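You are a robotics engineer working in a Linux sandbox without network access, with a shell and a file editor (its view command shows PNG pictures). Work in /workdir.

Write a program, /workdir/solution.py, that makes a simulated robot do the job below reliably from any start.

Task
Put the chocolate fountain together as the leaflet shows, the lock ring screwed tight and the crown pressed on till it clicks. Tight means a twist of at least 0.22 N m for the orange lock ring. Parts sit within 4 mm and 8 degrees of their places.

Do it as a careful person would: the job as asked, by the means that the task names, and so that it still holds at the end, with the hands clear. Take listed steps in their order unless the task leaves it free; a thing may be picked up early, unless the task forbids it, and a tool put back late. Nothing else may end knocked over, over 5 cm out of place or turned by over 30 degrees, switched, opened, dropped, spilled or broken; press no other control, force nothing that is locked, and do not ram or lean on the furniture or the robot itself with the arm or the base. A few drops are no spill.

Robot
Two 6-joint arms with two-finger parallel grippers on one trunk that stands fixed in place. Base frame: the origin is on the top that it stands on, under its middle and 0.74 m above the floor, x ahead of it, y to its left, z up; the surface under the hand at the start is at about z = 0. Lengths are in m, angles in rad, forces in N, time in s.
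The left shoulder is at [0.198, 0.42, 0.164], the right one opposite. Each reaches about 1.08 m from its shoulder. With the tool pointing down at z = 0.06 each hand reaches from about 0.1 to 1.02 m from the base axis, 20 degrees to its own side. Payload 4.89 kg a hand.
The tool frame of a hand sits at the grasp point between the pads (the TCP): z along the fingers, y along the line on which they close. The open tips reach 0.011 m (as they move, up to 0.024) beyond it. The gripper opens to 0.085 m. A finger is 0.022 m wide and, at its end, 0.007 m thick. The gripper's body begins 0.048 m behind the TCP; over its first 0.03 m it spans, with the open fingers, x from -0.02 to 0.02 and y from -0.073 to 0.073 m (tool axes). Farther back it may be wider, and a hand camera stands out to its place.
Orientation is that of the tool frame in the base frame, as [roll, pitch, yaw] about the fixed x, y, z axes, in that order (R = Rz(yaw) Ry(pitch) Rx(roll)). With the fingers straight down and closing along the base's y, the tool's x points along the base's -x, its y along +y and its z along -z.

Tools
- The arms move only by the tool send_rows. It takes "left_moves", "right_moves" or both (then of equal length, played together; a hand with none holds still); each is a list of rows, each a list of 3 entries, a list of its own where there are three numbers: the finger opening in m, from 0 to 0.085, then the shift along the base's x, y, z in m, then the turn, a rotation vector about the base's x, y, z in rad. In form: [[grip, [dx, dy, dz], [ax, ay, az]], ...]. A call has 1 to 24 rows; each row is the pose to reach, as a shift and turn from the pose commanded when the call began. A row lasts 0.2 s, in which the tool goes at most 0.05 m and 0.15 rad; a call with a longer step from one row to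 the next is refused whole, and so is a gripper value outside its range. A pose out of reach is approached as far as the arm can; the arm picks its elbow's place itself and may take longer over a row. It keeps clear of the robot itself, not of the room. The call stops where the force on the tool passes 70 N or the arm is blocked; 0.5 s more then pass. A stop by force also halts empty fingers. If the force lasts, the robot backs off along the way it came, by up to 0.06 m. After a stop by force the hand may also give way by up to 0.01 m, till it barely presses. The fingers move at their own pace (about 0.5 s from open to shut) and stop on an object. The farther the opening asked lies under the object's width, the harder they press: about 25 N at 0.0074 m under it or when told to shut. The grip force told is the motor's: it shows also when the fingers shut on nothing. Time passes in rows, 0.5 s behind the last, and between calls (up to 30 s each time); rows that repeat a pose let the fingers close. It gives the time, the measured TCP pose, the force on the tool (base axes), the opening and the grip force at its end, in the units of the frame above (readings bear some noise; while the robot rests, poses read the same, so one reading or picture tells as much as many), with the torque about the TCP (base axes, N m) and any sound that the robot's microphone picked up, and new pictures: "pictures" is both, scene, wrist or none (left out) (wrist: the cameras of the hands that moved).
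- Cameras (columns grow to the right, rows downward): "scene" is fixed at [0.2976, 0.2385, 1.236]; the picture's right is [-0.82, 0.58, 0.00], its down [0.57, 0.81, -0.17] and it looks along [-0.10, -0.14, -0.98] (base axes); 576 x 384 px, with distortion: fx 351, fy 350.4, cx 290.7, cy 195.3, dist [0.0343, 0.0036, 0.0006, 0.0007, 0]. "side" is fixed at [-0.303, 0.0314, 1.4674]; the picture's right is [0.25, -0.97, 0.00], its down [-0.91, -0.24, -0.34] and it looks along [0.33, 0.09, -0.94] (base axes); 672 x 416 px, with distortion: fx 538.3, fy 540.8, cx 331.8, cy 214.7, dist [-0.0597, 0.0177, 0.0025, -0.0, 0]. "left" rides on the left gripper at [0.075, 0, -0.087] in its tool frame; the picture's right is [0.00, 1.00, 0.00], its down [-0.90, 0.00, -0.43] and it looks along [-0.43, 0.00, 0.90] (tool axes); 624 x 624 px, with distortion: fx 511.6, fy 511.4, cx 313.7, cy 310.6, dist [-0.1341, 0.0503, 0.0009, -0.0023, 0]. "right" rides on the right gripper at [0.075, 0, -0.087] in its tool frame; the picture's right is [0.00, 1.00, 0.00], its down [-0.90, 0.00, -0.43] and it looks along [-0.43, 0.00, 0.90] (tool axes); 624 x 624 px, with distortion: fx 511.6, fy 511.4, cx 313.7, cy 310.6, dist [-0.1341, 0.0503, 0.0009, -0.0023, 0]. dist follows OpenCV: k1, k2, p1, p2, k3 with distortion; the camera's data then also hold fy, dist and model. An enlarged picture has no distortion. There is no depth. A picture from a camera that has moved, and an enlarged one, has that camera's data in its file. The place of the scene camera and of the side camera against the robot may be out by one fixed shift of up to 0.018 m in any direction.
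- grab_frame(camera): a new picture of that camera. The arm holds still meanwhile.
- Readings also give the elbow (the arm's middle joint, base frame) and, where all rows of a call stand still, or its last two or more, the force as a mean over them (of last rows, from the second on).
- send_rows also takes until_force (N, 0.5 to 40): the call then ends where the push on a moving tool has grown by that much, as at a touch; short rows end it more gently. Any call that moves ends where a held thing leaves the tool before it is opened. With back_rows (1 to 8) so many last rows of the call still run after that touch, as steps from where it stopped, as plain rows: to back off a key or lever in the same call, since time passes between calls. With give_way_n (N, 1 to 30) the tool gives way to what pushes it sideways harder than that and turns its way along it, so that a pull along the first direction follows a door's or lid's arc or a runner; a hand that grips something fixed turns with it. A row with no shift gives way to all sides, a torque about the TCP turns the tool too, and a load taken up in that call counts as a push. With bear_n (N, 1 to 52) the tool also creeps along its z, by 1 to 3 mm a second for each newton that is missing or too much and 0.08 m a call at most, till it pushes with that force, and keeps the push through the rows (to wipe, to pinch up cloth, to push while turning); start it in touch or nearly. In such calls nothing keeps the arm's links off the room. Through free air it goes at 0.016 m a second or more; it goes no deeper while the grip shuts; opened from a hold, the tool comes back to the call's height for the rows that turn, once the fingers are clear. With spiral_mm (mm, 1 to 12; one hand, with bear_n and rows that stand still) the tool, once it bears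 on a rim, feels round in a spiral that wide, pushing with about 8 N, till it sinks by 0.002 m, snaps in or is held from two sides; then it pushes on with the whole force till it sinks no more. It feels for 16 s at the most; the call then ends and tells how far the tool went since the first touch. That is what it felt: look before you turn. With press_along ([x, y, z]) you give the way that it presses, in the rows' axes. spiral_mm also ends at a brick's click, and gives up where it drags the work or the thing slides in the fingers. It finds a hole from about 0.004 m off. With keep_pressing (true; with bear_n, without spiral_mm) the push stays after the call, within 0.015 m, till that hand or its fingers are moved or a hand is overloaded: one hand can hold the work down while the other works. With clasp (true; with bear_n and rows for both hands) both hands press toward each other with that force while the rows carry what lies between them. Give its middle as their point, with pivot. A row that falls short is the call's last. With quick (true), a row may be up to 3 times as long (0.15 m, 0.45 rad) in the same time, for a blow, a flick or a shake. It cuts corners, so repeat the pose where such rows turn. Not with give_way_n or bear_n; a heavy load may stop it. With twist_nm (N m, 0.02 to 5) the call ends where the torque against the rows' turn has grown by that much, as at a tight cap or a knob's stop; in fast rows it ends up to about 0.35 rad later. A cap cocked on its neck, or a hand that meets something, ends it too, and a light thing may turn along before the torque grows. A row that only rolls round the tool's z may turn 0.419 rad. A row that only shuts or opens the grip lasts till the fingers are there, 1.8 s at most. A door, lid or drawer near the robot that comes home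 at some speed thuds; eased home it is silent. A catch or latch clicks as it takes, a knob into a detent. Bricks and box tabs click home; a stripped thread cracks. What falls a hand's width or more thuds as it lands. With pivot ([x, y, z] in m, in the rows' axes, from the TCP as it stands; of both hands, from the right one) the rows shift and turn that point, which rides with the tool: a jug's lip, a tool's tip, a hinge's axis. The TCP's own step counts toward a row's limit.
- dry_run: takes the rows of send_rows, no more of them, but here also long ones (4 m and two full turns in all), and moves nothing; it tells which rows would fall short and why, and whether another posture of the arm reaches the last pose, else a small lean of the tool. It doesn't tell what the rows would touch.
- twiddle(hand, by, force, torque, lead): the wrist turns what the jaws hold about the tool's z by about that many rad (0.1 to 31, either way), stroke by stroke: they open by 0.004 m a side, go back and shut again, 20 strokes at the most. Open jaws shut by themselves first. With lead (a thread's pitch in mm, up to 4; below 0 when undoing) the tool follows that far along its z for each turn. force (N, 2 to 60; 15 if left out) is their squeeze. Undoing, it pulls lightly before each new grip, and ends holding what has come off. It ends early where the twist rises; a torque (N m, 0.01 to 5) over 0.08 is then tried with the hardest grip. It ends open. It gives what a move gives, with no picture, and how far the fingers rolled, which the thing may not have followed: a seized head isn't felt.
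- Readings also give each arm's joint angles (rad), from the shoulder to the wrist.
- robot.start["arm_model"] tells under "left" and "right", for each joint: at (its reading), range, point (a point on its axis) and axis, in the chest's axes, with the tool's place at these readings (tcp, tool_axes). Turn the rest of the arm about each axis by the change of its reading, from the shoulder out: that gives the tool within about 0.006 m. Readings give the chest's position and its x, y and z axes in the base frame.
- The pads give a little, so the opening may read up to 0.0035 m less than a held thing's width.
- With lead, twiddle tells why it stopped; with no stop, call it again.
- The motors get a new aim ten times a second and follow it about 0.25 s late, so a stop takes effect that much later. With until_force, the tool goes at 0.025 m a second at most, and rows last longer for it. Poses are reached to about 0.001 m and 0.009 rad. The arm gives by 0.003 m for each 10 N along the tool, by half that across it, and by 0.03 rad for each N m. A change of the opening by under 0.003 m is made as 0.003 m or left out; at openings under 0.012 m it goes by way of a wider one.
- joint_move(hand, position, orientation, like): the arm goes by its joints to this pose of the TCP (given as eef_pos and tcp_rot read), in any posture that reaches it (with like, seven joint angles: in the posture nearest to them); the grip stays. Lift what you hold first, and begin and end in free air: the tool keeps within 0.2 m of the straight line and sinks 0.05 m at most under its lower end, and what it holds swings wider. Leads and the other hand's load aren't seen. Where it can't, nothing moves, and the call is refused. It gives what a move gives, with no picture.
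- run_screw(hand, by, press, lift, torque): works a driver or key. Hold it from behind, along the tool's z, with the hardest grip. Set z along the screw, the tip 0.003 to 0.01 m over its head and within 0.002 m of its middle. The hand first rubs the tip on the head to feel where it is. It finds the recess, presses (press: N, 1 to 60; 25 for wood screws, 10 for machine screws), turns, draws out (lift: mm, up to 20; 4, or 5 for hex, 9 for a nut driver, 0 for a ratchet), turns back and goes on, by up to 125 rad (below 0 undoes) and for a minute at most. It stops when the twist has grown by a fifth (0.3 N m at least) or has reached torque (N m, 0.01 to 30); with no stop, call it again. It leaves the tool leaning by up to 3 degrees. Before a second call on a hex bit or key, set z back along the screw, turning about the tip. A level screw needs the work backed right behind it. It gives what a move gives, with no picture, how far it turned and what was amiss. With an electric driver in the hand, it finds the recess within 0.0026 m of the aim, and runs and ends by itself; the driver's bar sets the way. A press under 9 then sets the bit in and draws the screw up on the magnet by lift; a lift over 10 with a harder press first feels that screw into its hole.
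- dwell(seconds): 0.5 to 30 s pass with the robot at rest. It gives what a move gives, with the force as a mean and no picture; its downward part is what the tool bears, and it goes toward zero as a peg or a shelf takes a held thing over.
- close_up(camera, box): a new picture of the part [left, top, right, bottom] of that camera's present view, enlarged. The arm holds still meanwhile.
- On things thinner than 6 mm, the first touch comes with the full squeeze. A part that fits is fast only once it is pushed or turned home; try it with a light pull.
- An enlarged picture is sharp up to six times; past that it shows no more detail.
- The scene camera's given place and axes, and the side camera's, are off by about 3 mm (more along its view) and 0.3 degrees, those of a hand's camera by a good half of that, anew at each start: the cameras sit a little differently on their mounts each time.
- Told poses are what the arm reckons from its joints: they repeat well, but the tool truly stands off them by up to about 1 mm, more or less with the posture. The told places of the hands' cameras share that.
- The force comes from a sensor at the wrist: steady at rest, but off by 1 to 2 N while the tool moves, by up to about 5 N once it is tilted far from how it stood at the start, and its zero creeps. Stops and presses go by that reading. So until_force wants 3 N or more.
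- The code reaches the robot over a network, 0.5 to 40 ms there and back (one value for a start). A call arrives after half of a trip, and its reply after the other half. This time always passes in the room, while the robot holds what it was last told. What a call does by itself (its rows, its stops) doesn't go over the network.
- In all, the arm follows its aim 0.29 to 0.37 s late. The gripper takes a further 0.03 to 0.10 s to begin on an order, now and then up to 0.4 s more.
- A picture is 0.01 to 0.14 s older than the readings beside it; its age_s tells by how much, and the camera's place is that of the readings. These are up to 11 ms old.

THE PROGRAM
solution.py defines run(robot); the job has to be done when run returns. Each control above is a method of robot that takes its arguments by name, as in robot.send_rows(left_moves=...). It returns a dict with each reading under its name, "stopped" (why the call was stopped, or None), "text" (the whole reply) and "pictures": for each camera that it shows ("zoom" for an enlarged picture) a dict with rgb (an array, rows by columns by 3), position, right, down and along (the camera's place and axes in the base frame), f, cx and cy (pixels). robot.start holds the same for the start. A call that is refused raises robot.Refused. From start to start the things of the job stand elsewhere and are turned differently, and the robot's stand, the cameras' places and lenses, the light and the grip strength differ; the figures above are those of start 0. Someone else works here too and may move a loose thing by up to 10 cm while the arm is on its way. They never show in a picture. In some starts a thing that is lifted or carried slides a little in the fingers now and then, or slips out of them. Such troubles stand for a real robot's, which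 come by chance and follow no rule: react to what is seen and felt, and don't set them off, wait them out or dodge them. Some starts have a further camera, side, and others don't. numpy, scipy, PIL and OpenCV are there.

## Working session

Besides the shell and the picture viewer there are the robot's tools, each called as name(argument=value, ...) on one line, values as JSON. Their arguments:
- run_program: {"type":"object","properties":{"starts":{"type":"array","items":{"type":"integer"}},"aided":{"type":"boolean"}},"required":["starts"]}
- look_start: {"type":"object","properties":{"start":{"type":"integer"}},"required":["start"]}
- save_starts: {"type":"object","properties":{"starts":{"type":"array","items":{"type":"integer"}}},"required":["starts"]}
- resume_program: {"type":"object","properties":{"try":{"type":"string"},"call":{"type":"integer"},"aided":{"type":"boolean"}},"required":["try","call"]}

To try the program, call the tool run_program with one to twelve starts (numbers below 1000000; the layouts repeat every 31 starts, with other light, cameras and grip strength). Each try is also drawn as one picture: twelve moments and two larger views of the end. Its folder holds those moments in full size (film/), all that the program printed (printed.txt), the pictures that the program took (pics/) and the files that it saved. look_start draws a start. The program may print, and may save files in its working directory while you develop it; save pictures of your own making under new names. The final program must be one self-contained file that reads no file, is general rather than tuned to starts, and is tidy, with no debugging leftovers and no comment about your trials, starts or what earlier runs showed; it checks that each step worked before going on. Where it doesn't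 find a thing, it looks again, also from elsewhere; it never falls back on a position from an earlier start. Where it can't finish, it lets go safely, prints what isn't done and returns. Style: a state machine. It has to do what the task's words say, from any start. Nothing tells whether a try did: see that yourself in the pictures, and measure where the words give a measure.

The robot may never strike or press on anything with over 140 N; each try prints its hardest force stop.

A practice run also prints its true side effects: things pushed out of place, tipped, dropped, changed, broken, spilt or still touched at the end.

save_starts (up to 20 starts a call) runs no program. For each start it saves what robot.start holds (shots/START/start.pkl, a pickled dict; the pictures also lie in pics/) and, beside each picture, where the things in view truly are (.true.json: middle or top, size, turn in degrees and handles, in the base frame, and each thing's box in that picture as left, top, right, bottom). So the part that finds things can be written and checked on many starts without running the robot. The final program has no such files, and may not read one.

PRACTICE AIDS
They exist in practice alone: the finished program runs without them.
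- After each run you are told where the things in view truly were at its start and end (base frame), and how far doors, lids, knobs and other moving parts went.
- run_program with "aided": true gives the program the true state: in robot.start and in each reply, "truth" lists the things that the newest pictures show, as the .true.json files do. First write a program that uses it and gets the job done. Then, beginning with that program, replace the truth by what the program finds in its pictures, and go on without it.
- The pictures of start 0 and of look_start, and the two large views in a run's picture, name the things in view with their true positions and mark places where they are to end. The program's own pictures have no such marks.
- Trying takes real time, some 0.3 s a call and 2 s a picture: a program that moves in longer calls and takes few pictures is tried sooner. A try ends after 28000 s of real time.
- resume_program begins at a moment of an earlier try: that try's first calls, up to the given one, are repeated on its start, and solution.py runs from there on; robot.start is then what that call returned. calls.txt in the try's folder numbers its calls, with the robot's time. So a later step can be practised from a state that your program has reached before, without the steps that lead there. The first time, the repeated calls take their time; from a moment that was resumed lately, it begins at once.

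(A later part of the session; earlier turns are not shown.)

```bash
cd /workdir && cat build.sh && wc -l src/*.py && ls && ls runs | tail -12
```

```text
#!/bin/bash
# build.sh [extra files...] : src/*.py + extras -> solution.py
cd /workdir; cat src/*.py "$@" > solution.py; python3 -m pyflakes solution.py 2>/dev/null; python3 -c "import ast;ast.parse(open('solution.py').read())"; wc -l solution.py
   131 src/00_head.py
   208 src/10_parts.py
   266 src/15_vision.py
   141 src/20_robot_model.py
   153 src/30_room.py
   210 src/40_arm.py
   234 src/50_table.py
    88 src/55_search.py
   255 src/60_grips.py
   116 src/70_measure.py
   348 src/80_assembly.py
  2150 total
__pycache__
allT.pkl
build.sh
data
det.pkl
dev.py
dev_drop.py
dev_fault.py
dev_flag.py
dev_log.py
dev_noise.py
dev_probe.py
dev_probe2.py
dev_survey.py
dev_views.py
ed.py
edges.py
ex1.py
ex2.py
ex3.py
ex4.py
ex5.py
ex6.py
fake.py
kin0.py
l2.sh
lay0.png
lay1.png
layouts.py
lg.sh
m.png
m2.png
meas.py
mont.py
pics
plan_m.txt
pr.sh
runs
shots
show.py
show_truth.py
snap
solution.py
src
start0
stats.py
t_aug.py
t_aug2.py
t_aug3.py
t_bundle.py
t_c.py
t_det.py
t_detplot.py
t_fake.py
t_fit.py
t_g.py
t_hold.py
t_house.py
t_leaf.py
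t_lean.py
t_m2.py
t_mast.py
t_plan.py
t_prof.py
t_reach.py
t_self.py
xlib.py
024_start6
024_start7
024_start9
025_start1
026_start1
026_start13
026_start2
026_start3
026_start4
026_start5
026_start7
026_start9
```

```bash
cd /workdir; cat lg.sh l2.sh; cat dev_log.py
```

```text
#!/bin/bash
# lg.sh run 'state regex' : raw calls within matching states
awk -v pat="$2" '/^==/{on=($0~pat)} on' runs/$1/log.txt | sed -E "s/\{'until_force': ([0-9]+)\}/uf\1/; s/the force on the tool changed by as much as was asked.*/TOUCH/; s/\{'pictures': 'wrist'\}/PIC/" | cut -c1-${3:-190}
#!/bin/bash
# l2.sh run from_call to_call [width]
awk -v a=$2 -v b=$3 '/^  [0-9]+ t=/{n=$1} n>=a && n<=b' runs/$1/log.txt | grep -v "^   !!" | sed -E "s/\{'until_force': ([0-9]+)\}/uf\1/; s/\{'pictures': 'wrist'\}/PIC/; s/ M\[[^]]*\]//; s/the force on the tool changed by as much as was asked.*/TOUCH/; s/ t=[0-9.]+ call=[0-9]+ cpu=[0-9]+//; s/ +/ /g; s/leaflet .*//" | cut -c1-${4:-170}


# ======== dev hooks
import time as _time, pickle as _pickle, traceback as _tb
np.set_printoptions(suppress=True)
_LOG = open('log.txt', 'w')
def _log(*a): print(*a, file=_LOG, flush=True)
_print = print
def print(*a, **k):
    _print(*a, **k)
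    if not k: _log('PRINT', *a)
_NAMES={'fountain base':'base','fountain basin':'basin','orange lock ring':'lock ring','white auger':'auger','fountain column':'column','large tier':'large tier','medium tier':'medium tier','small tier':'small tier','purple crown':'crown'}
class Logged:
    def __init__(s, robot):
        s._r = robot; s.start = robot.start; s.Refused = robot.Refused; s.n = 0; s.truth = {}; s.t = 0
    def __getattr__(s, name):
        f = getattr(s._r, name)
        def call(**kw):
            o = f(**kw); s.n += 1; s.t = o.get('time', s.t)
            h = kw.get('hand') or ('left' if 'left_moves' in kw else 'right')
            rows = kw.get(h + '_moves')
            odd = {k: v for k, v in o.items() if k not in ('text', 'pictures', 'truth', 'time', 'stopped') and not k.startswith(('left_', 'right_', 'chest', 'stopped')) and 'joints allow' not in k and 'hardest press' not in k}
            opts = {k: v for k, v in kw.items() if not k.endswith('_moves')}
            line = f"  {s.n} t={o.get('time')} {'' if rows else name} {h[0]}{len(rows) if rows else ''} {[round(rows[-1][0]*1000), [round(x*1000,1) for x in rows[-1][1]]] if rows else ''} {opts or ''}"
            if h + '_eef_pos' in o:
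                line += f" -> {[round(x*1000,1) for x in o[h+'_eef_pos']]} {o[h+'_tcp_rot']} F{o[h+'_ft_force']} M{o[h+'_moment']} w{o[h+'_grip_width']} g{o[h+'_grip_force']}"
            _log(line.replace(', ', ','), str(o.get('stopped') or '')[:110], odd or '')
            if any('lean' in k or 'ram' in k for k in odd): _print('!!', s.n, odd)
            if any('reach' in k or 'short' in k or 'lean' in k for k in odd): _log('   !!', s.n, odd, o.get(h + '_joint angles'))
            if o.get('truth') and o.get('pictures'): s.truth = {_NAMES.get(t['name'], t['name']): t for t in o['truth']}
            return o
        return call
_R = [None]; _FITS = []
def _wrap_state(name):
    f = getattr(Assembly, name)
    def g(self):
        c0 = _time.process_time()
        extra = ''
        if name == 'approach': extra = f"{self.plan.arm.name} tilt {np.degrees(np.arctan2(self.plan.grip.tool.axis[0], -self.plan.grip.tool.axis[2])):.0f} gap {self.plan.grip.gap} at {self.plan.tool.p.round(3)} spot {self.plan.spot}"
        _log(f'== {name} {self.part.name} t={_R[0].t} call={_R[0].n} cpu={c0:.0f}', extra)
        return f(self)
    g.__name__ = name
    setattr(Assembly, name, g)
for _n in 'survey choose approach reach grasp set_down carry align insert tighten press inspect recover finish give_up search loosen'.split():
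    if hasattr(Assembly, _n): _wrap_state(_n)
def _logfit(who, self, solid, colour, m, ref):
    name = next((p.name for p in LEAFLET_ORDER if p.solid is solid), 'fountain')
    mid = m.pose.outward(solid.height / 2 * UP); t = _R[0].truth.get('base' if name == 'fountain' else name)
    err = '' if t is None else f"true_err {(((m.pose.p if name == 'fountain' else mid) - np.array(t['centre']) * [1, 1, name != 'fountain']) * 1000).round(1)} tilt {t['tilt']}"
    _log(f"   fit#{len(_FITS)} {who} {name} e={m.edges:.2f} c={m.colour:.2f} d={m.doubt * 1000:.2f} p={(m.pose.p * 1000).round(1)} moved={((m.pose.p - ref.p) * 1000).round(1)} lean={np.degrees(m.pose.lean):.1f}", err)
    _FITS.append(dict(who=who, name=name, profiles=solid.profiles, colour=colour, pose=(m.pose.p, m.pose.R), first=(ref.p, ref.R), camera=(self.camera.p, self.camera.R),
        lens=dict(f=self.lens.focal[0], fy=self.lens.focal[1], cx=self.lens.centre[0], cy=self.lens.centre[1], dist=self.lens.distortion),
        jpg=cv2.imencode('.jpg', self.rgb, [cv2.IMWRITE_JPEG_QUALITY, 97])[1], clear=np.packbits(self.clear), truth=t, call=_R[0].n))
    return m
_lr = View.locate_resting
def _lr2(self, part, pose):
    import sys
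    m = _lr(self, part, pose)
    if 'collect' in (sys._getframe(1).f_code.co_name, sys._getframe(2).f_code.co_name): return m
    return _logfit('locate_resting', self, part.solid, part.colour, m, pose)
View.locate_resting = _lr2
_mh = measure_hold
def measure_hold(arm): return _logfit('measure_hold', arm.view(arm.unshaded()), arm.hold.part.solid, arm.hold.part.colour, _mh(arm), arm.held_pose)
_mf = measure_fitted
def measure_fitted(shop, view, part):
    ref = shop.places[BASE].raised(part.seat); return _logfit('measure_fitted', view, part.solid, part.colour, _mf(shop, view, part), ref)
_mfo = match_fountain
def match_fountain(shop, view, parts, shifts):
    ref = shop.places[BASE]; f = stacked(parts); return _logfit('match_fountain', view, f.solid, f.colour, _mfo(shop, view, parts, shifts), ref)
_run_search = Search.run
def _run_search2(self, *a, **k):
    try: _run_search(self, *a, **k)
    finally: _log('   places', {p.name: (q.p * 1000).round().astype(int).tolist() for p, q in self.shop.places.items()}, 'leaflet', self.shop.leaflet and (self.shop.leaflet.p.round(2), self.shop.leaflet.R[:2, 0].round(2)), 'bounds', self.shop.bounds.round(2).tolist())
Search.run = _run_search2
_cal = calibrate
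def calibrate(shop, arm):
    m0 = arm.mount; _cal(shop, arm); d = m0.relate(arm.mount)
    _log('   calibrated', arm.name, (d.p * 1000).round(2), (rotvec_of(d.R) * 1000).round(1), (arm.mount.p * 1000).round(1), 'base', (shop.places[BASE].p * 1000).round(1))
_run = run
def run(robot):
    _R[0] = Logged(robot)
    try: _run(_R[0])
    except Exception: _log(_tb.format_exc()); raise
    finally:
        _log(f'== end t={_R[0].t} calls={_R[0].n} cpu={_time.process_time():.0f}'); _pickle.dump(_FITS, open('fits.pkl', 'wb'))
```

```bash
cd /workdir && cat src/00_head.py src/10_parts.py src/20_robot_model.py
```

```text
"""Puts the chocolate fountain together as its leaflet shows.

The hand cameras find the parts and measure them by fitting their outlines. A model of both arms and of the
room chooses grips and paths. Force, sound and a further look check each step. The job itself is the state
machine `Assembly` at the end of this file. Lengths are in m and angles in rad, unless marked as mm.
"""
from collections import Counter
from contextlib import suppress
from copy import copy
from dataclasses import dataclass, field, replace
from functools import cached_property
from itertools import islice, zip_longest

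import cv2
import numpy as np
from scipy.spatial.transform import Rotation, Slerp

MM = 0.001
UP = np.array([0.0, 0.0, 1.0])


# ---------------------------------------------------------------------------------------------------- geometry

def length(v):
    return np.linalg.norm(v, axis=-1)


def unit(v):
    return v / np.maximum(length(v), 1e-12)[..., None]


def dot(a, b):
    return np.sum(a * b, axis=-1)


def flat(v):
    """A point or a direction without its height."""
    return np.array([v[0], v[1], 0.0])


def turn(rotvec):
    return Rotation.from_rotvec(rotvec).as_matrix()


def rotvec_of(matrix):
    return Rotation.from_matrix(matrix).as_rotvec()


def circle(count):
    """Unit vectors spread evenly round the z axis."""
    angle = 2 * np.pi * (np.arange(count) + 0.5) / count
    return np.stack([np.cos(angle), np.sin(angle), 0 * angle], axis=1)


def square(reach, pitch):
    """A level grid of points round the origin."""
    steps = np.arange(pitch / 2 - reach, reach, pitch)
    return np.array([(x, y, 0.0) for x in steps for y in steps])


def segment_distance(points, starts, ends):
    """Distances (..., points, segments) from points (..., points, 3) to segments (..., segments, 3)."""
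    run = (ends - starts)[..., None, :, :]
    offset = points[..., :, None, :] - starts[..., None, :, :]
    share = np.clip(dot(offset, run) / (dot(run, run) + 1e-12), 0, 1)
    return length(offset - share[..., None] * run)


@dataclass(frozen=True, eq=False)
class Pose:
    """A place p with axes R (as columns)."""
    p: np.ndarray
    R: np.ndarray = field(default_factory=lambda: np.eye(3))

    @staticmethod
    def along(p, axis):
        """The pose at p whose z lies along the axis."""
        hinge = np.cross(UP, axis)
        angle = np.arctan2(length(hinge), axis[2])
        return Pose(np.array(p, float), turn(angle * (unit(hinge) if length(hinge) > 1e-9 else np.eye(3)[0])))

    @property
    def axis(self):
        return self.R[:, 2]

    @property
    def lean(self):
        return float(np.arccos(np.clip(self.R[2, 2], -1, 1)))

    @property
    def stands(self):
        return self.lean < 0.7

    @property
    def lies(self):
        return 0.7 <= self.lean < 2.6

    def angle_to(self, other):
        return length(rotvec_of(other.R @ self.R.T))

    def outward(self, local):
        return self.p + np.asarray(local) @ self.R.T

    def inward(self, points):
        return (np.asarray(points) - self.p) @ self.R

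    def carry(self, local):
        """Where a pose given in this one's axes is."""
        return Pose(self.outward(local.p), self.R @ local.R)

    def relate(self, other):
        """Another pose in this one's axes."""
        return Pose(self.inward(other.p), self.R.T @ other.R)

    @property
    def inverse(self):
        return Pose(-self.p @ self.R, self.R.T)

    def shifted(self, shift):
        return Pose(self.p + shift, self.R)

    def raised(self, height):
        return self.shifted(height * UP)


ORIGIN = Pose(np.zeros(3))


def tool_axes(yaw, tilt=0.0):
    """Fingers down, the camera trailing behind the heading. A negative tilt brings it over the fingertips."""
    return turn(yaw * UP) @ turn([0.0, -tilt, 0.0]) @ np.diag([-1.0, 1.0, -1.0])


# --------------------------------------------------------------------------------------------------- the parts

class Solid:
    """A solid of revolution round z. Each profile is a closed, anticlockwise row of (radius, height) in m."""

    GRAIN = 0.2 * MM
    CREASE = np.cos(np.radians(24))
    MIDDLE = 0.45

    def __init__(self, profiles, ripple=0.0):
        """The ripple tells how far the real shape strays from a round one."""
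        self.profiles, self.ripple = profiles, ripple
        self.corners = np.vstack(profiles)
        self.runs = np.vstack([np.roll(profile, -1, axis=0) - profile for profile in profiles])
        self.normals = unit(self.runs[:, ::-1] * [1, -1])
        runs_before = np.vstack([profile - np.roll(profile, 1, axis=0) for profile in profiles])
        self.normals_before = unit(runs_before[:, ::-1] * [1, -1])
        self.radius, self.height = self.corners.max(axis=0)
        self.raster = np.zeros((int(self.height / self.GRAIN) + 4, int(self.radius / self.GRAIN) + 4), np.uint8)
        for profile in profiles:
            cv2.fillPoly(self.raster, [np.round(profile / self.GRAIN + [0, 1]).astype(np.int32)], 1)

    @property
    def slender(self):
        return self.height > 2 * self.radius

    def widest(self, low, high):
        """Its greatest radius between two heights."""
        rows = self.raster[max(int(low / self.GRAIN), 0):int(high / self.GRAIN) + 2]
        return np.flatnonzero(rows.any(axis=0)).max() * self.GRAIN

    @cached_property
    def steps(self):
        """Radii and heights of a few cylinders, standing on its foot, that cover it."""
        levels = np.array([0, 0.25, 0.45, 0.6, 1]) * self.height
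        return list({self.widest(low, self.height): high for low, high in zip(levels, levels[1:])}.items())

    def middle(self, pose):
        """Where its centre of mass is, roughly."""
        return pose.outward(self.MIDDLE * self.height * UP)

    def _middle_height(self, dip):
        return ((self.corners - [0, self.MIDDLE * self.height]) @ [np.cos(dip), np.sin(dip)]).max()

    @cached_property
    def dip(self):
        """How steeply its axis runs down toward its top when it lies on its side."""
        return min(np.radians(np.arange(-15, 15, 0.1)), key=self._middle_height)

    def tipped(self, heading, dip):
        """Its pose on the table with its middle over the origin, and its axis dipping toward the heading."""
        axis = np.cos(dip) * heading - np.sin(dip) * UP
        return Pose.along(self._middle_height(dip) * UP - self.MIDDLE * self.height * axis, axis)

    def lying(self, heading):
        return self.tipped(heading, self.dip)

    @property
    def upside_down(self):
        return Pose(self.height * UP, turn([0, np.pi, 0]))

    def blocks(self, eye, points):
        """Does the solid lie between the eye and each of the points? All are in the solid's own axes."""
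        middle = self.height / 2 * UP
        ball = np.hypot(self.radius, self.height / 2)
        rays = unit(eye - points)
        nearest = dot(middle - points, rays)
        first = np.maximum(nearest - ball, 0.0)
        steps = np.minimum(first[:, None] + np.arange(0, 2 * ball, 0.8 * MM), length(eye - points)[:, None])
        x, y, z = (points[:, [i]] + steps * rays[:, [i]] for i in range(3))
        rows = np.clip(z / self.GRAIN + 1.5, 0, self.raster.shape[0] - 1).astype(int)
        columns = np.minimum(np.hypot(x, y) / self.GRAIN + 0.5, self.raster.shape[1] - 1).astype(int)
        return self.raster[rows, columns].any(axis=1)

    def _round_samples(self, eye, spots, count):
        """Points round the circles through (radius, height) spots: the spots' indices and the outward ways."""
        counts = (count * np.sqrt(spots[:, 0] / 0.02)).astype(int) // 2 * 2
        facing = turn(np.arctan2(eye[1], eye[0]) * UP)
        return np.repeat(np.arange(len(spots)), counts), np.vstack([circle(n) for n in counts]) @ facing.T

    @staticmethod
    def _in_space(pairs, outward):
        return pairs[:, :1] * outward + pairs[:, 1:] * UP

    def outline(self, eye, count):
        """Points and tangents of the edges that show from the eye, about count of them round a 20 mm circle."""
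        index, outward = self._round_samples(eye, self.corners, count)
        points = self._in_space(self.corners[index], outward)
        after, before = (self._in_space(normals[index], outward) for normals in (self.normals, self.normals_before))
        lit = [dot(normal, eye - points) > 0 for normal in (after, before)]
        shows = (lit[0] != lit[1]) | (lit[0] & (dot(after, before) < self.CREASE))
        creases = points[shows], np.cross(UP, outward[shows]), unit(after + before)[shows]

        counts = np.round(length(self.runs) * count / 0.126).astype(int) * (np.abs(self.normals[:, 0]) > 0.3)
        index = np.repeat(np.arange(len(counts)), counts)
        share = np.concatenate([(np.arange(n) + 0.5) / max(n, 1) for n in counts])
        spots = self.corners[index] + share[:, None] * self.runs[index]
        slope = self.normals[index, 1] / self.normals[index, 0]
        cosine = (spots[:, 0] - slope * (eye[2] - spots[:, 1])) / (length(eye[:2]) + 1e-9)
        grazed = np.tile(np.flatnonzero(np.abs(cosine) < 0.97), 2)
        angle = np.arctan2(eye[1], eye[0]) + np.arccos(cosine[grazed]) * np.repeat([1, -1], len(grazed) // 2)
        outward = np.stack([np.cos(angle), np.sin(angle), 0 * angle], axis=1)
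        limbs = [self._in_space(pairs, outward)
                 for pairs in (spots[grazed], unit(self.runs)[index[grazed]], self.normals[index[grazed]])]

        points, tangents, normals = (np.vstack(both) for both in zip(creases, limbs))
        free = ~self.blocks(eye, points + 0.5 * MM * normals)
        return points[free], tangents[free]

    def surface(self, eye):
        """Points on the faces that show from the eye."""
        counts = np.round(length(self.runs) / (5 * MM) + 0.15).astype(int)
        face = np.repeat(np.arange(len(counts)), counts)
        share = np.concatenate([(np.arange(n) + 0.5) / max(n, 1) for n in counts])
        spots = self.corners[face] + share[:, None] * self.runs[face]
        index, outward = self._round_samples(eye, spots, 14)
        points, normals = (self._in_space(pairs[index], outward) for pairs in (spots, self.normals[face]))
        facing = dot(normals, unit(eye - points)) > 0.35
        return points[facing][~self.blocks(eye, (points + 0.5 * MM * normals)[facing])]


class Screw(Solid):
    """A core with thin flights round it. Seen along the axis, they fill its outline; from the side, the core shows."""

    def __init__(self, envelope, core, flights):
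        """The flights run between two heights."""
        super().__init__([envelope])
        self.core, self.flights = Solid([core]), flights

    def outline(self, eye, count):
        """Where the flights make the outline ragged, it is given fewer points."""
        pieces = []
        for (points, tangents), filled in ((super().outline(eye, count), True), (self.core.outline(eye, count), False)):
            steepness = np.abs(unit(eye - points)[:, 2])
            ragged = (steepness < 0.75) & (np.searchsorted(self.flights, points[:, 2]) == 1)
            shows = ((steepness > 0.5) == filled) & (~ragged | (np.arange(len(points)) % 3 == 0))
            pieces.append((points[shows], tangents[shows]))
        return tuple(np.vstack(both) for both in zip(*pieces))

    def surface(self, eye):
        return self.core.surface(eye)


@dataclass(eq=False)
class Part:
    """A part of the fountain. Heights are counted from its own foot, except for seat."""
    name: str
    colour: str
    solid: Solid
    seat: float                 # the height of its foot above the table once it is fitted
    grip_width: float = 0.0
    grip_low: float = 0.0       # the fingertips go down to here
    mouth: float = 0.0          # the height of its foot above the table when it first meets the fountain

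    @property
    def floors(self):
        """The heights at which it can stand when loose."""
        return {AUGER: [BLOCK_FLOOR], COLUMN: [0.0, BLOCK_FLOOR]}.get(self, [0.0])

    @property
    def tumbles(self):
        """The poses at the origin in which a small part can come to rest after a fall, other than upright."""
        poses = [self.solid.lying(heading) for heading in circle(16)]
        return {RING: poses[:8], CROWN: poses + [self.solid.upside_down]}.get(self, [])


def make_part(name, colour, profile, *sizes, ripple=0.0):
    """A part from figures in mm."""
    return Part(name, colour, Solid([np.array(profile, float) * MM], ripple * MM), *(size * MM for size in sizes))


def tier_profile(bore, skirt, top):
    """A collar with a domed skirt round it."""
    collar, dome = bore + 4.7, top - 14
    curve = [(collar + (skirt - collar) * share, dome * (1 - share ** 2.7)) for share in np.linspace(1, 0, 9)]
    lining = [(r - 1.5, z - 1.5) for r, z in curve[-2:0:-1]] + [(skirt - 2, 0)]
    return curve + [(collar, top - 0.6), (collar - 0.6, top), (bore, top), (bore, top - 16.5)] + lining


BASE = make_part("base", "dark", [
    (0, 0), (74.8, 0), (71.8, 49.8), (20, 55), (20, 90.8), (18.9, 92), (17.3, 92), (16.4, 91), (16.4, 72), (5.4, 72),
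    (5.4, 58), (0, 58)], 0)
BASIN = make_part("basin", "steel", [
    (21, 0), (76, 0), (85, 31.1), (82.8, 31.1), (76.6, 6.2), (24, 2), (24, 22), (20.4, 22)], 55, 48, 8, 92)
RING = make_part("lock ring", "orange", [(20.4, 0), (26.5, 0), (26.5, 14), (20.4, 14)], 77, 53.7, 2.5, 92)
AUGER = Part("auger", "white", Screw(
    MM * np.array([(0, 0), (4, 0), (4, 25), (7.9, 33), (7.9, 122), (5, 129), (5, 150.5), (0, 150.5)]),
    MM * np.array([(0, 0), (4, 0), (4, 130), (5, 130), (5, 150.5), (0, 150.5)]),
    MM * np.array([25, 129])), *MM * np.array([58, 10, 133, 92]))
COLUMN = make_part("column", "steel", [
    (8.5, 0), (15.8, 0), (16, 20), (21, 20), (21, 48), (18, 51), (18, 80), (15, 83), (15, 108), (12, 111), (12, 132),
    (10.8, 132.3), (10, 142), (8.5, 142)], 72, 23.5, 112, 209)
LARGE_TIER = make_part("large tier", "steel", tier_profile(18.3, 65.8, 36), 103.3, 45.6, 24, 214)
MEDIUM_TIER = make_part("medium tier", "steel", tier_profile(15.3, 52.9, 33), 138, 39.6, 21, 214)
SMALL_TIER = make_part("small tier", "steel", tier_profile(12.3, 40.8, 30), 169, 33.6, 18, 214)
CROWN = make_part("crown", "purple", [
    (11, 0), (15.9, 0), (15.6, 11), (20.4, 24), (18.4, 24), (12.6, 12), (10.9, 8)], 204, 41.3, 3, 214, ripple=0.7)

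BLOCK_FLOOR = 6 * MM        # the floor of the drying block's holes
LEAFLET_ORDER = [BASE, BASIN, RING, AUGER, COLUMN, LARGE_TIER, MEDIUM_TIER, SMALL_TIER, CROWN]


def stacked(parts):
    """The fountain that parts make when they sit in their places."""
    solid = Solid([profile + [0, part.seat] for part in parts for profile in part.solid.profiles])
    return Part("fountain", parts[:2][-1].colour, solid, 0.0)


# ------------------------------------------------------------------------------------------ the robot's shape

SHOULDER_HEIGHT, UPPER_ARM, FOREARM, WRIST_SIDE, WRIST_LINK, HAND_LENGTH = 0.164, 0.425, 0.392, 0.134, 0.1, 0.2422
JOINT_MARGIN = 0.06
FULL_OPENING = 0.085
PAD_HALF_WIDTH = 0.011
GAZE = 0.22                 # the middle of what the fingers leave free of a picture lies this far from the tool's z

# The outline (x, z) of the hand's underside between the fingers, in the tool frame.
UNDERSIDE = np.array([(-0.055, -0.082), (-0.02, -0.078), (-0.02, -0.048), (0.02, -0.048), (0.02, -0.078), (0.098, -0.078)])

# The camera mast between the arms as capsules (starts, ends, radii): its foot, its neck, its pole and its plate.
MAST = (np.array([[(0, 0, 0), (0, 0, 0.03), (0, 0, 0.09)] + [(-0.15, y, 0.099) for y in (-0.018, 0, 0.018)]]),
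        np.array([[(0, 0, 0.03), (0, 0, 0.07), (-0.22, 0, 1)] + [(0.066, y, 0.099) for y in (-0.018, 0, 0.018)]]),
        np.array([0.053, 0.04, 0.025, 0.012, 0.012, 0.012]))


def fingertip(opening):
    """How far the fingertips reach beyond the TCP: the fingers swing on links 57 mm long."""
    return 0.011 + 0.94 * (np.sqrt(0.05715 ** 2 - (opening / 2 - 0.0049) ** 2) - 0.043)


def hand_spheres(opening):
    """Spheres (x, y, z, radius) that cover the hand, in the tool frame."""
    half, tip = opening / 2, fingertip(opening)
    spheres = [(0, 0, z, 0.04) for z in (-0.125, -0.16, -0.2)]
    spheres += [(0.081, 0, -0.098, 0.024), (0.05, 0, -0.112, 0.015), (-0.04, 0, -0.1, 0.026), (0, 0, -0.072, 0.024)]
    for side in (-1, 1):
        spheres += [(0, side * 0.03, -0.072, 0.024), (0, side * 0.055, -0.068, 0.022),
                    (0, side * (half / 2 + 0.037), -0.046, 0.02), (0, side * (half + 0.02), tip - 0.046, 0.018),
                    (0, side * (half + 0.006), tip - 0.022, 0.014), (0.006, side * (half + 0.003), tip - 0.005, 0.007),
                    (-0.006, side * (half + 0.003), tip - 0.005, 0.007)]
    return np.array(spheres)


def finger_blocks(opening):
    """The corners of convex blocks that cover the fingers, in the tool frame."""
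    half, tip = opening / 2, fingertip(opening)
    sections = [(0.012, [(half - 0.001, tip + 0.001), (half + 0.009, tip + 0.001), (half - 0.001, -0.06),
                         (half + 0.02, -0.06)]),
                (0.014, [(half + 0.004, tip - 0.012), (half + 0.016, tip - 0.012), (half + 0.02, tip - 0.04),
                         (half + 0.004, tip - 0.04)]),
                (0.02, [(half, tip - 0.04), (half + 0.028, tip - 0.036), (half / 2 + 0.058, -0.046), (0.075, -0.07),
                        (0.004, -0.06)])]
    return [np.array([(x, side * y, z) for y, z in section for x in (-depth, depth)])
            for depth, section in sections for side in (-1, 1)]


class Kinematics:
    """One six-joint arm in its working posture: elbow up, wrist outward. The two arms mirror each other."""

    def __init__(self, model):
        self.foot = flat(model["point"][0])
        self.mirror = -np.sign(self.foot[1])
        self.limits = self.six(model["range"])

    @staticmethod
    def six(values):
        """The robot tells of seven joints, of which the third is fixed."""
        return np.delete(np.array(values, float), 2, axis=0)

    def _heading(self, q1):
        ahead = np.stack([np.cos(q1), self.mirror * np.sin(q1), 0 * q1], axis=-1)
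        return ahead, self.mirror * np.cross(UP, ahead)

    def solve(self, places, axes):
        """Joint angles (n, 6) for tool poses; a row is NaN where its pose is out of reach."""
        tool_x, tool_z = axes[..., 0], axes[..., 2]
        wrist = places - HAND_LENGTH * tool_z - self.foot
        with np.errstate(invalid="ignore"):
            q1 = (np.arctan2(self.mirror * wrist[:, 1], wrist[:, 0])
                  - np.arcsin((WRIST_SIDE / length(wrist[:, :2]))))
            ahead, side = self._heading(q1)
            dip = np.arctan2(-dot(tool_z, ahead), -tool_z[..., 2])
            link = np.cos(dip)[:, None] * ahead - np.sin(dip)[:, None] * UP
            out = dot(wrist, ahead) - WRIST_LINK * np.cos(dip)
            high = wrist[:, 2] - SHOULDER_HEIGHT + WRIST_LINK * np.sin(dip)
            q3 = np.arccos((out ** 2 + high ** 2 - UPPER_ARM ** 2 - FOREARM ** 2) / (2 * UPPER_ARM * FOREARM))
            q2 = np.arctan2(out, high) - np.arctan2(FOREARM * np.sin(q3), UPPER_ARM + FOREARM * np.cos(q3))
            q5 = np.arccos(dot(tool_z, side))
            q6 = np.arctan2(-self.mirror * dot(tool_x, np.cross(tool_z, link)), -dot(tool_x, link))
        q = np.stack([q1, q2, q3, q2 + q3 - dip, q5, q6], axis=1)
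        usable = np.all((q > self.limits[:, 0] + JOINT_MARGIN) & (q < self.limits[:, 1] - JOINT_MARGIN), axis=1)
        usable &= (length(wrist[:, :2]) > WRIST_SIDE + 0.012) & (q3 > 0.25) & (np.abs(q5 - np.pi / 2) < 1.25)
        q[~usable] = np.nan
        return q

    def solve_poses(self, poses):
        return self.solve(np.array([pose.p for pose in poses]), np.array([pose.R for pose in poses]))

    def forward(self, q):
        """Tool places, tool axes and the links' capsules (starts, ends, radii) for joint angles (n, 6).

        The capsules are: foot, base, shoulder, upper arm, forearm, elbow and the two wrist links.
        """
        q1, q2, q3, q4, q5, q6 = (q[:, [i]] for i in range(6))
        ahead, side = self._heading(q1[:, 0])
        foot = self.foot + 0 * ahead
        shoulder = foot + SHOULDER_HEIGHT * UP
        elbow = shoulder + UPPER_ARM * (np.sin(q2) * ahead + np.cos(q2) * UP)
        wrist = elbow + FOREARM * (np.sin(q2 + q3) * ahead + np.cos(q2 + q3) * UP)
        dip = q2 + q3 - q4
        link = np.cos(dip) * ahead - np.sin(dip) * UP
        tool_z = np.cos(q5) * side - np.sin(q5) * (np.sin(dip) * ahead + np.cos(dip) * UP)
        tool_x = -np.cos(q6) * link - self.mirror * np.sin(q6) * np.cross(tool_z, link)
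        knee = wrist + WRIST_SIDE * side
        places = knee + WRIST_LINK * link + HAND_LENGTH * tool_z
        capsules = [(foot, foot + 0.02 * UP, 0.075), (foot + 0.06 * UP, foot + 0.184 * UP, 0.06),
                    (shoulder + 0.038 * side, shoulder + 0.158 * side, 0.06),
                    (shoulder + 0.138 * side, elbow + 0.138 * side, 0.05),
                    (elbow + 0.007 * side, wrist + 0.007 * side, 0.038),
                    (elbow + 0.02 * side, elbow + 0.155 * side, 0.06),
                    (wrist - 0.013 * side, wrist + 0.127 * side, 0.04),
                    (knee - 0.01 * link, knee + 0.11 * link, 0.04)]
        starts, ends, radii = zip(*capsules)
        axes = np.stack([tool_x, np.cross(tool_z, tool_x), tool_z], axis=2)
        return places, axes, (np.stack(starts, axis=1), np.stack(ends, axis=1), np.array(radii))


def beads(capsules, which, count):
    """Spheres strung along some of the capsules: centres (n, spheres, 3) and radii."""
    starts, ends, radii = capsules
    share = np.linspace(0, 1, count)[None, None, :, None]
    centres = starts[:, which, None] * (1 - share) + ends[:, which, None] * share
    return centres.reshape(len(starts), -1, 3), np.repeat(radii[which], count)


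def gaps_to_capsules(centres, radii, capsules, which=slice(None)):
    """The least gap (n,) between spheres and capsules."""
    starts, ends, thickness = capsules
    distance = segment_distance(centres, starts[:, which], ends[:, which])
    return (distance - radii[:, None] - thickness[which]).min(axis=(1, 2))


def screened(eye, points, centres, radii):
    """Does one of the spheres lie between the eye and each of the points?"""
    along = unit(points - eye) @ (centres - eye).T
    near = dot(centres - eye, centres - eye) - along ** 2 < radii ** 2
    return np.any(near & (along > 0) & (along < length(points - eye)[:, None]), axis=1)
```

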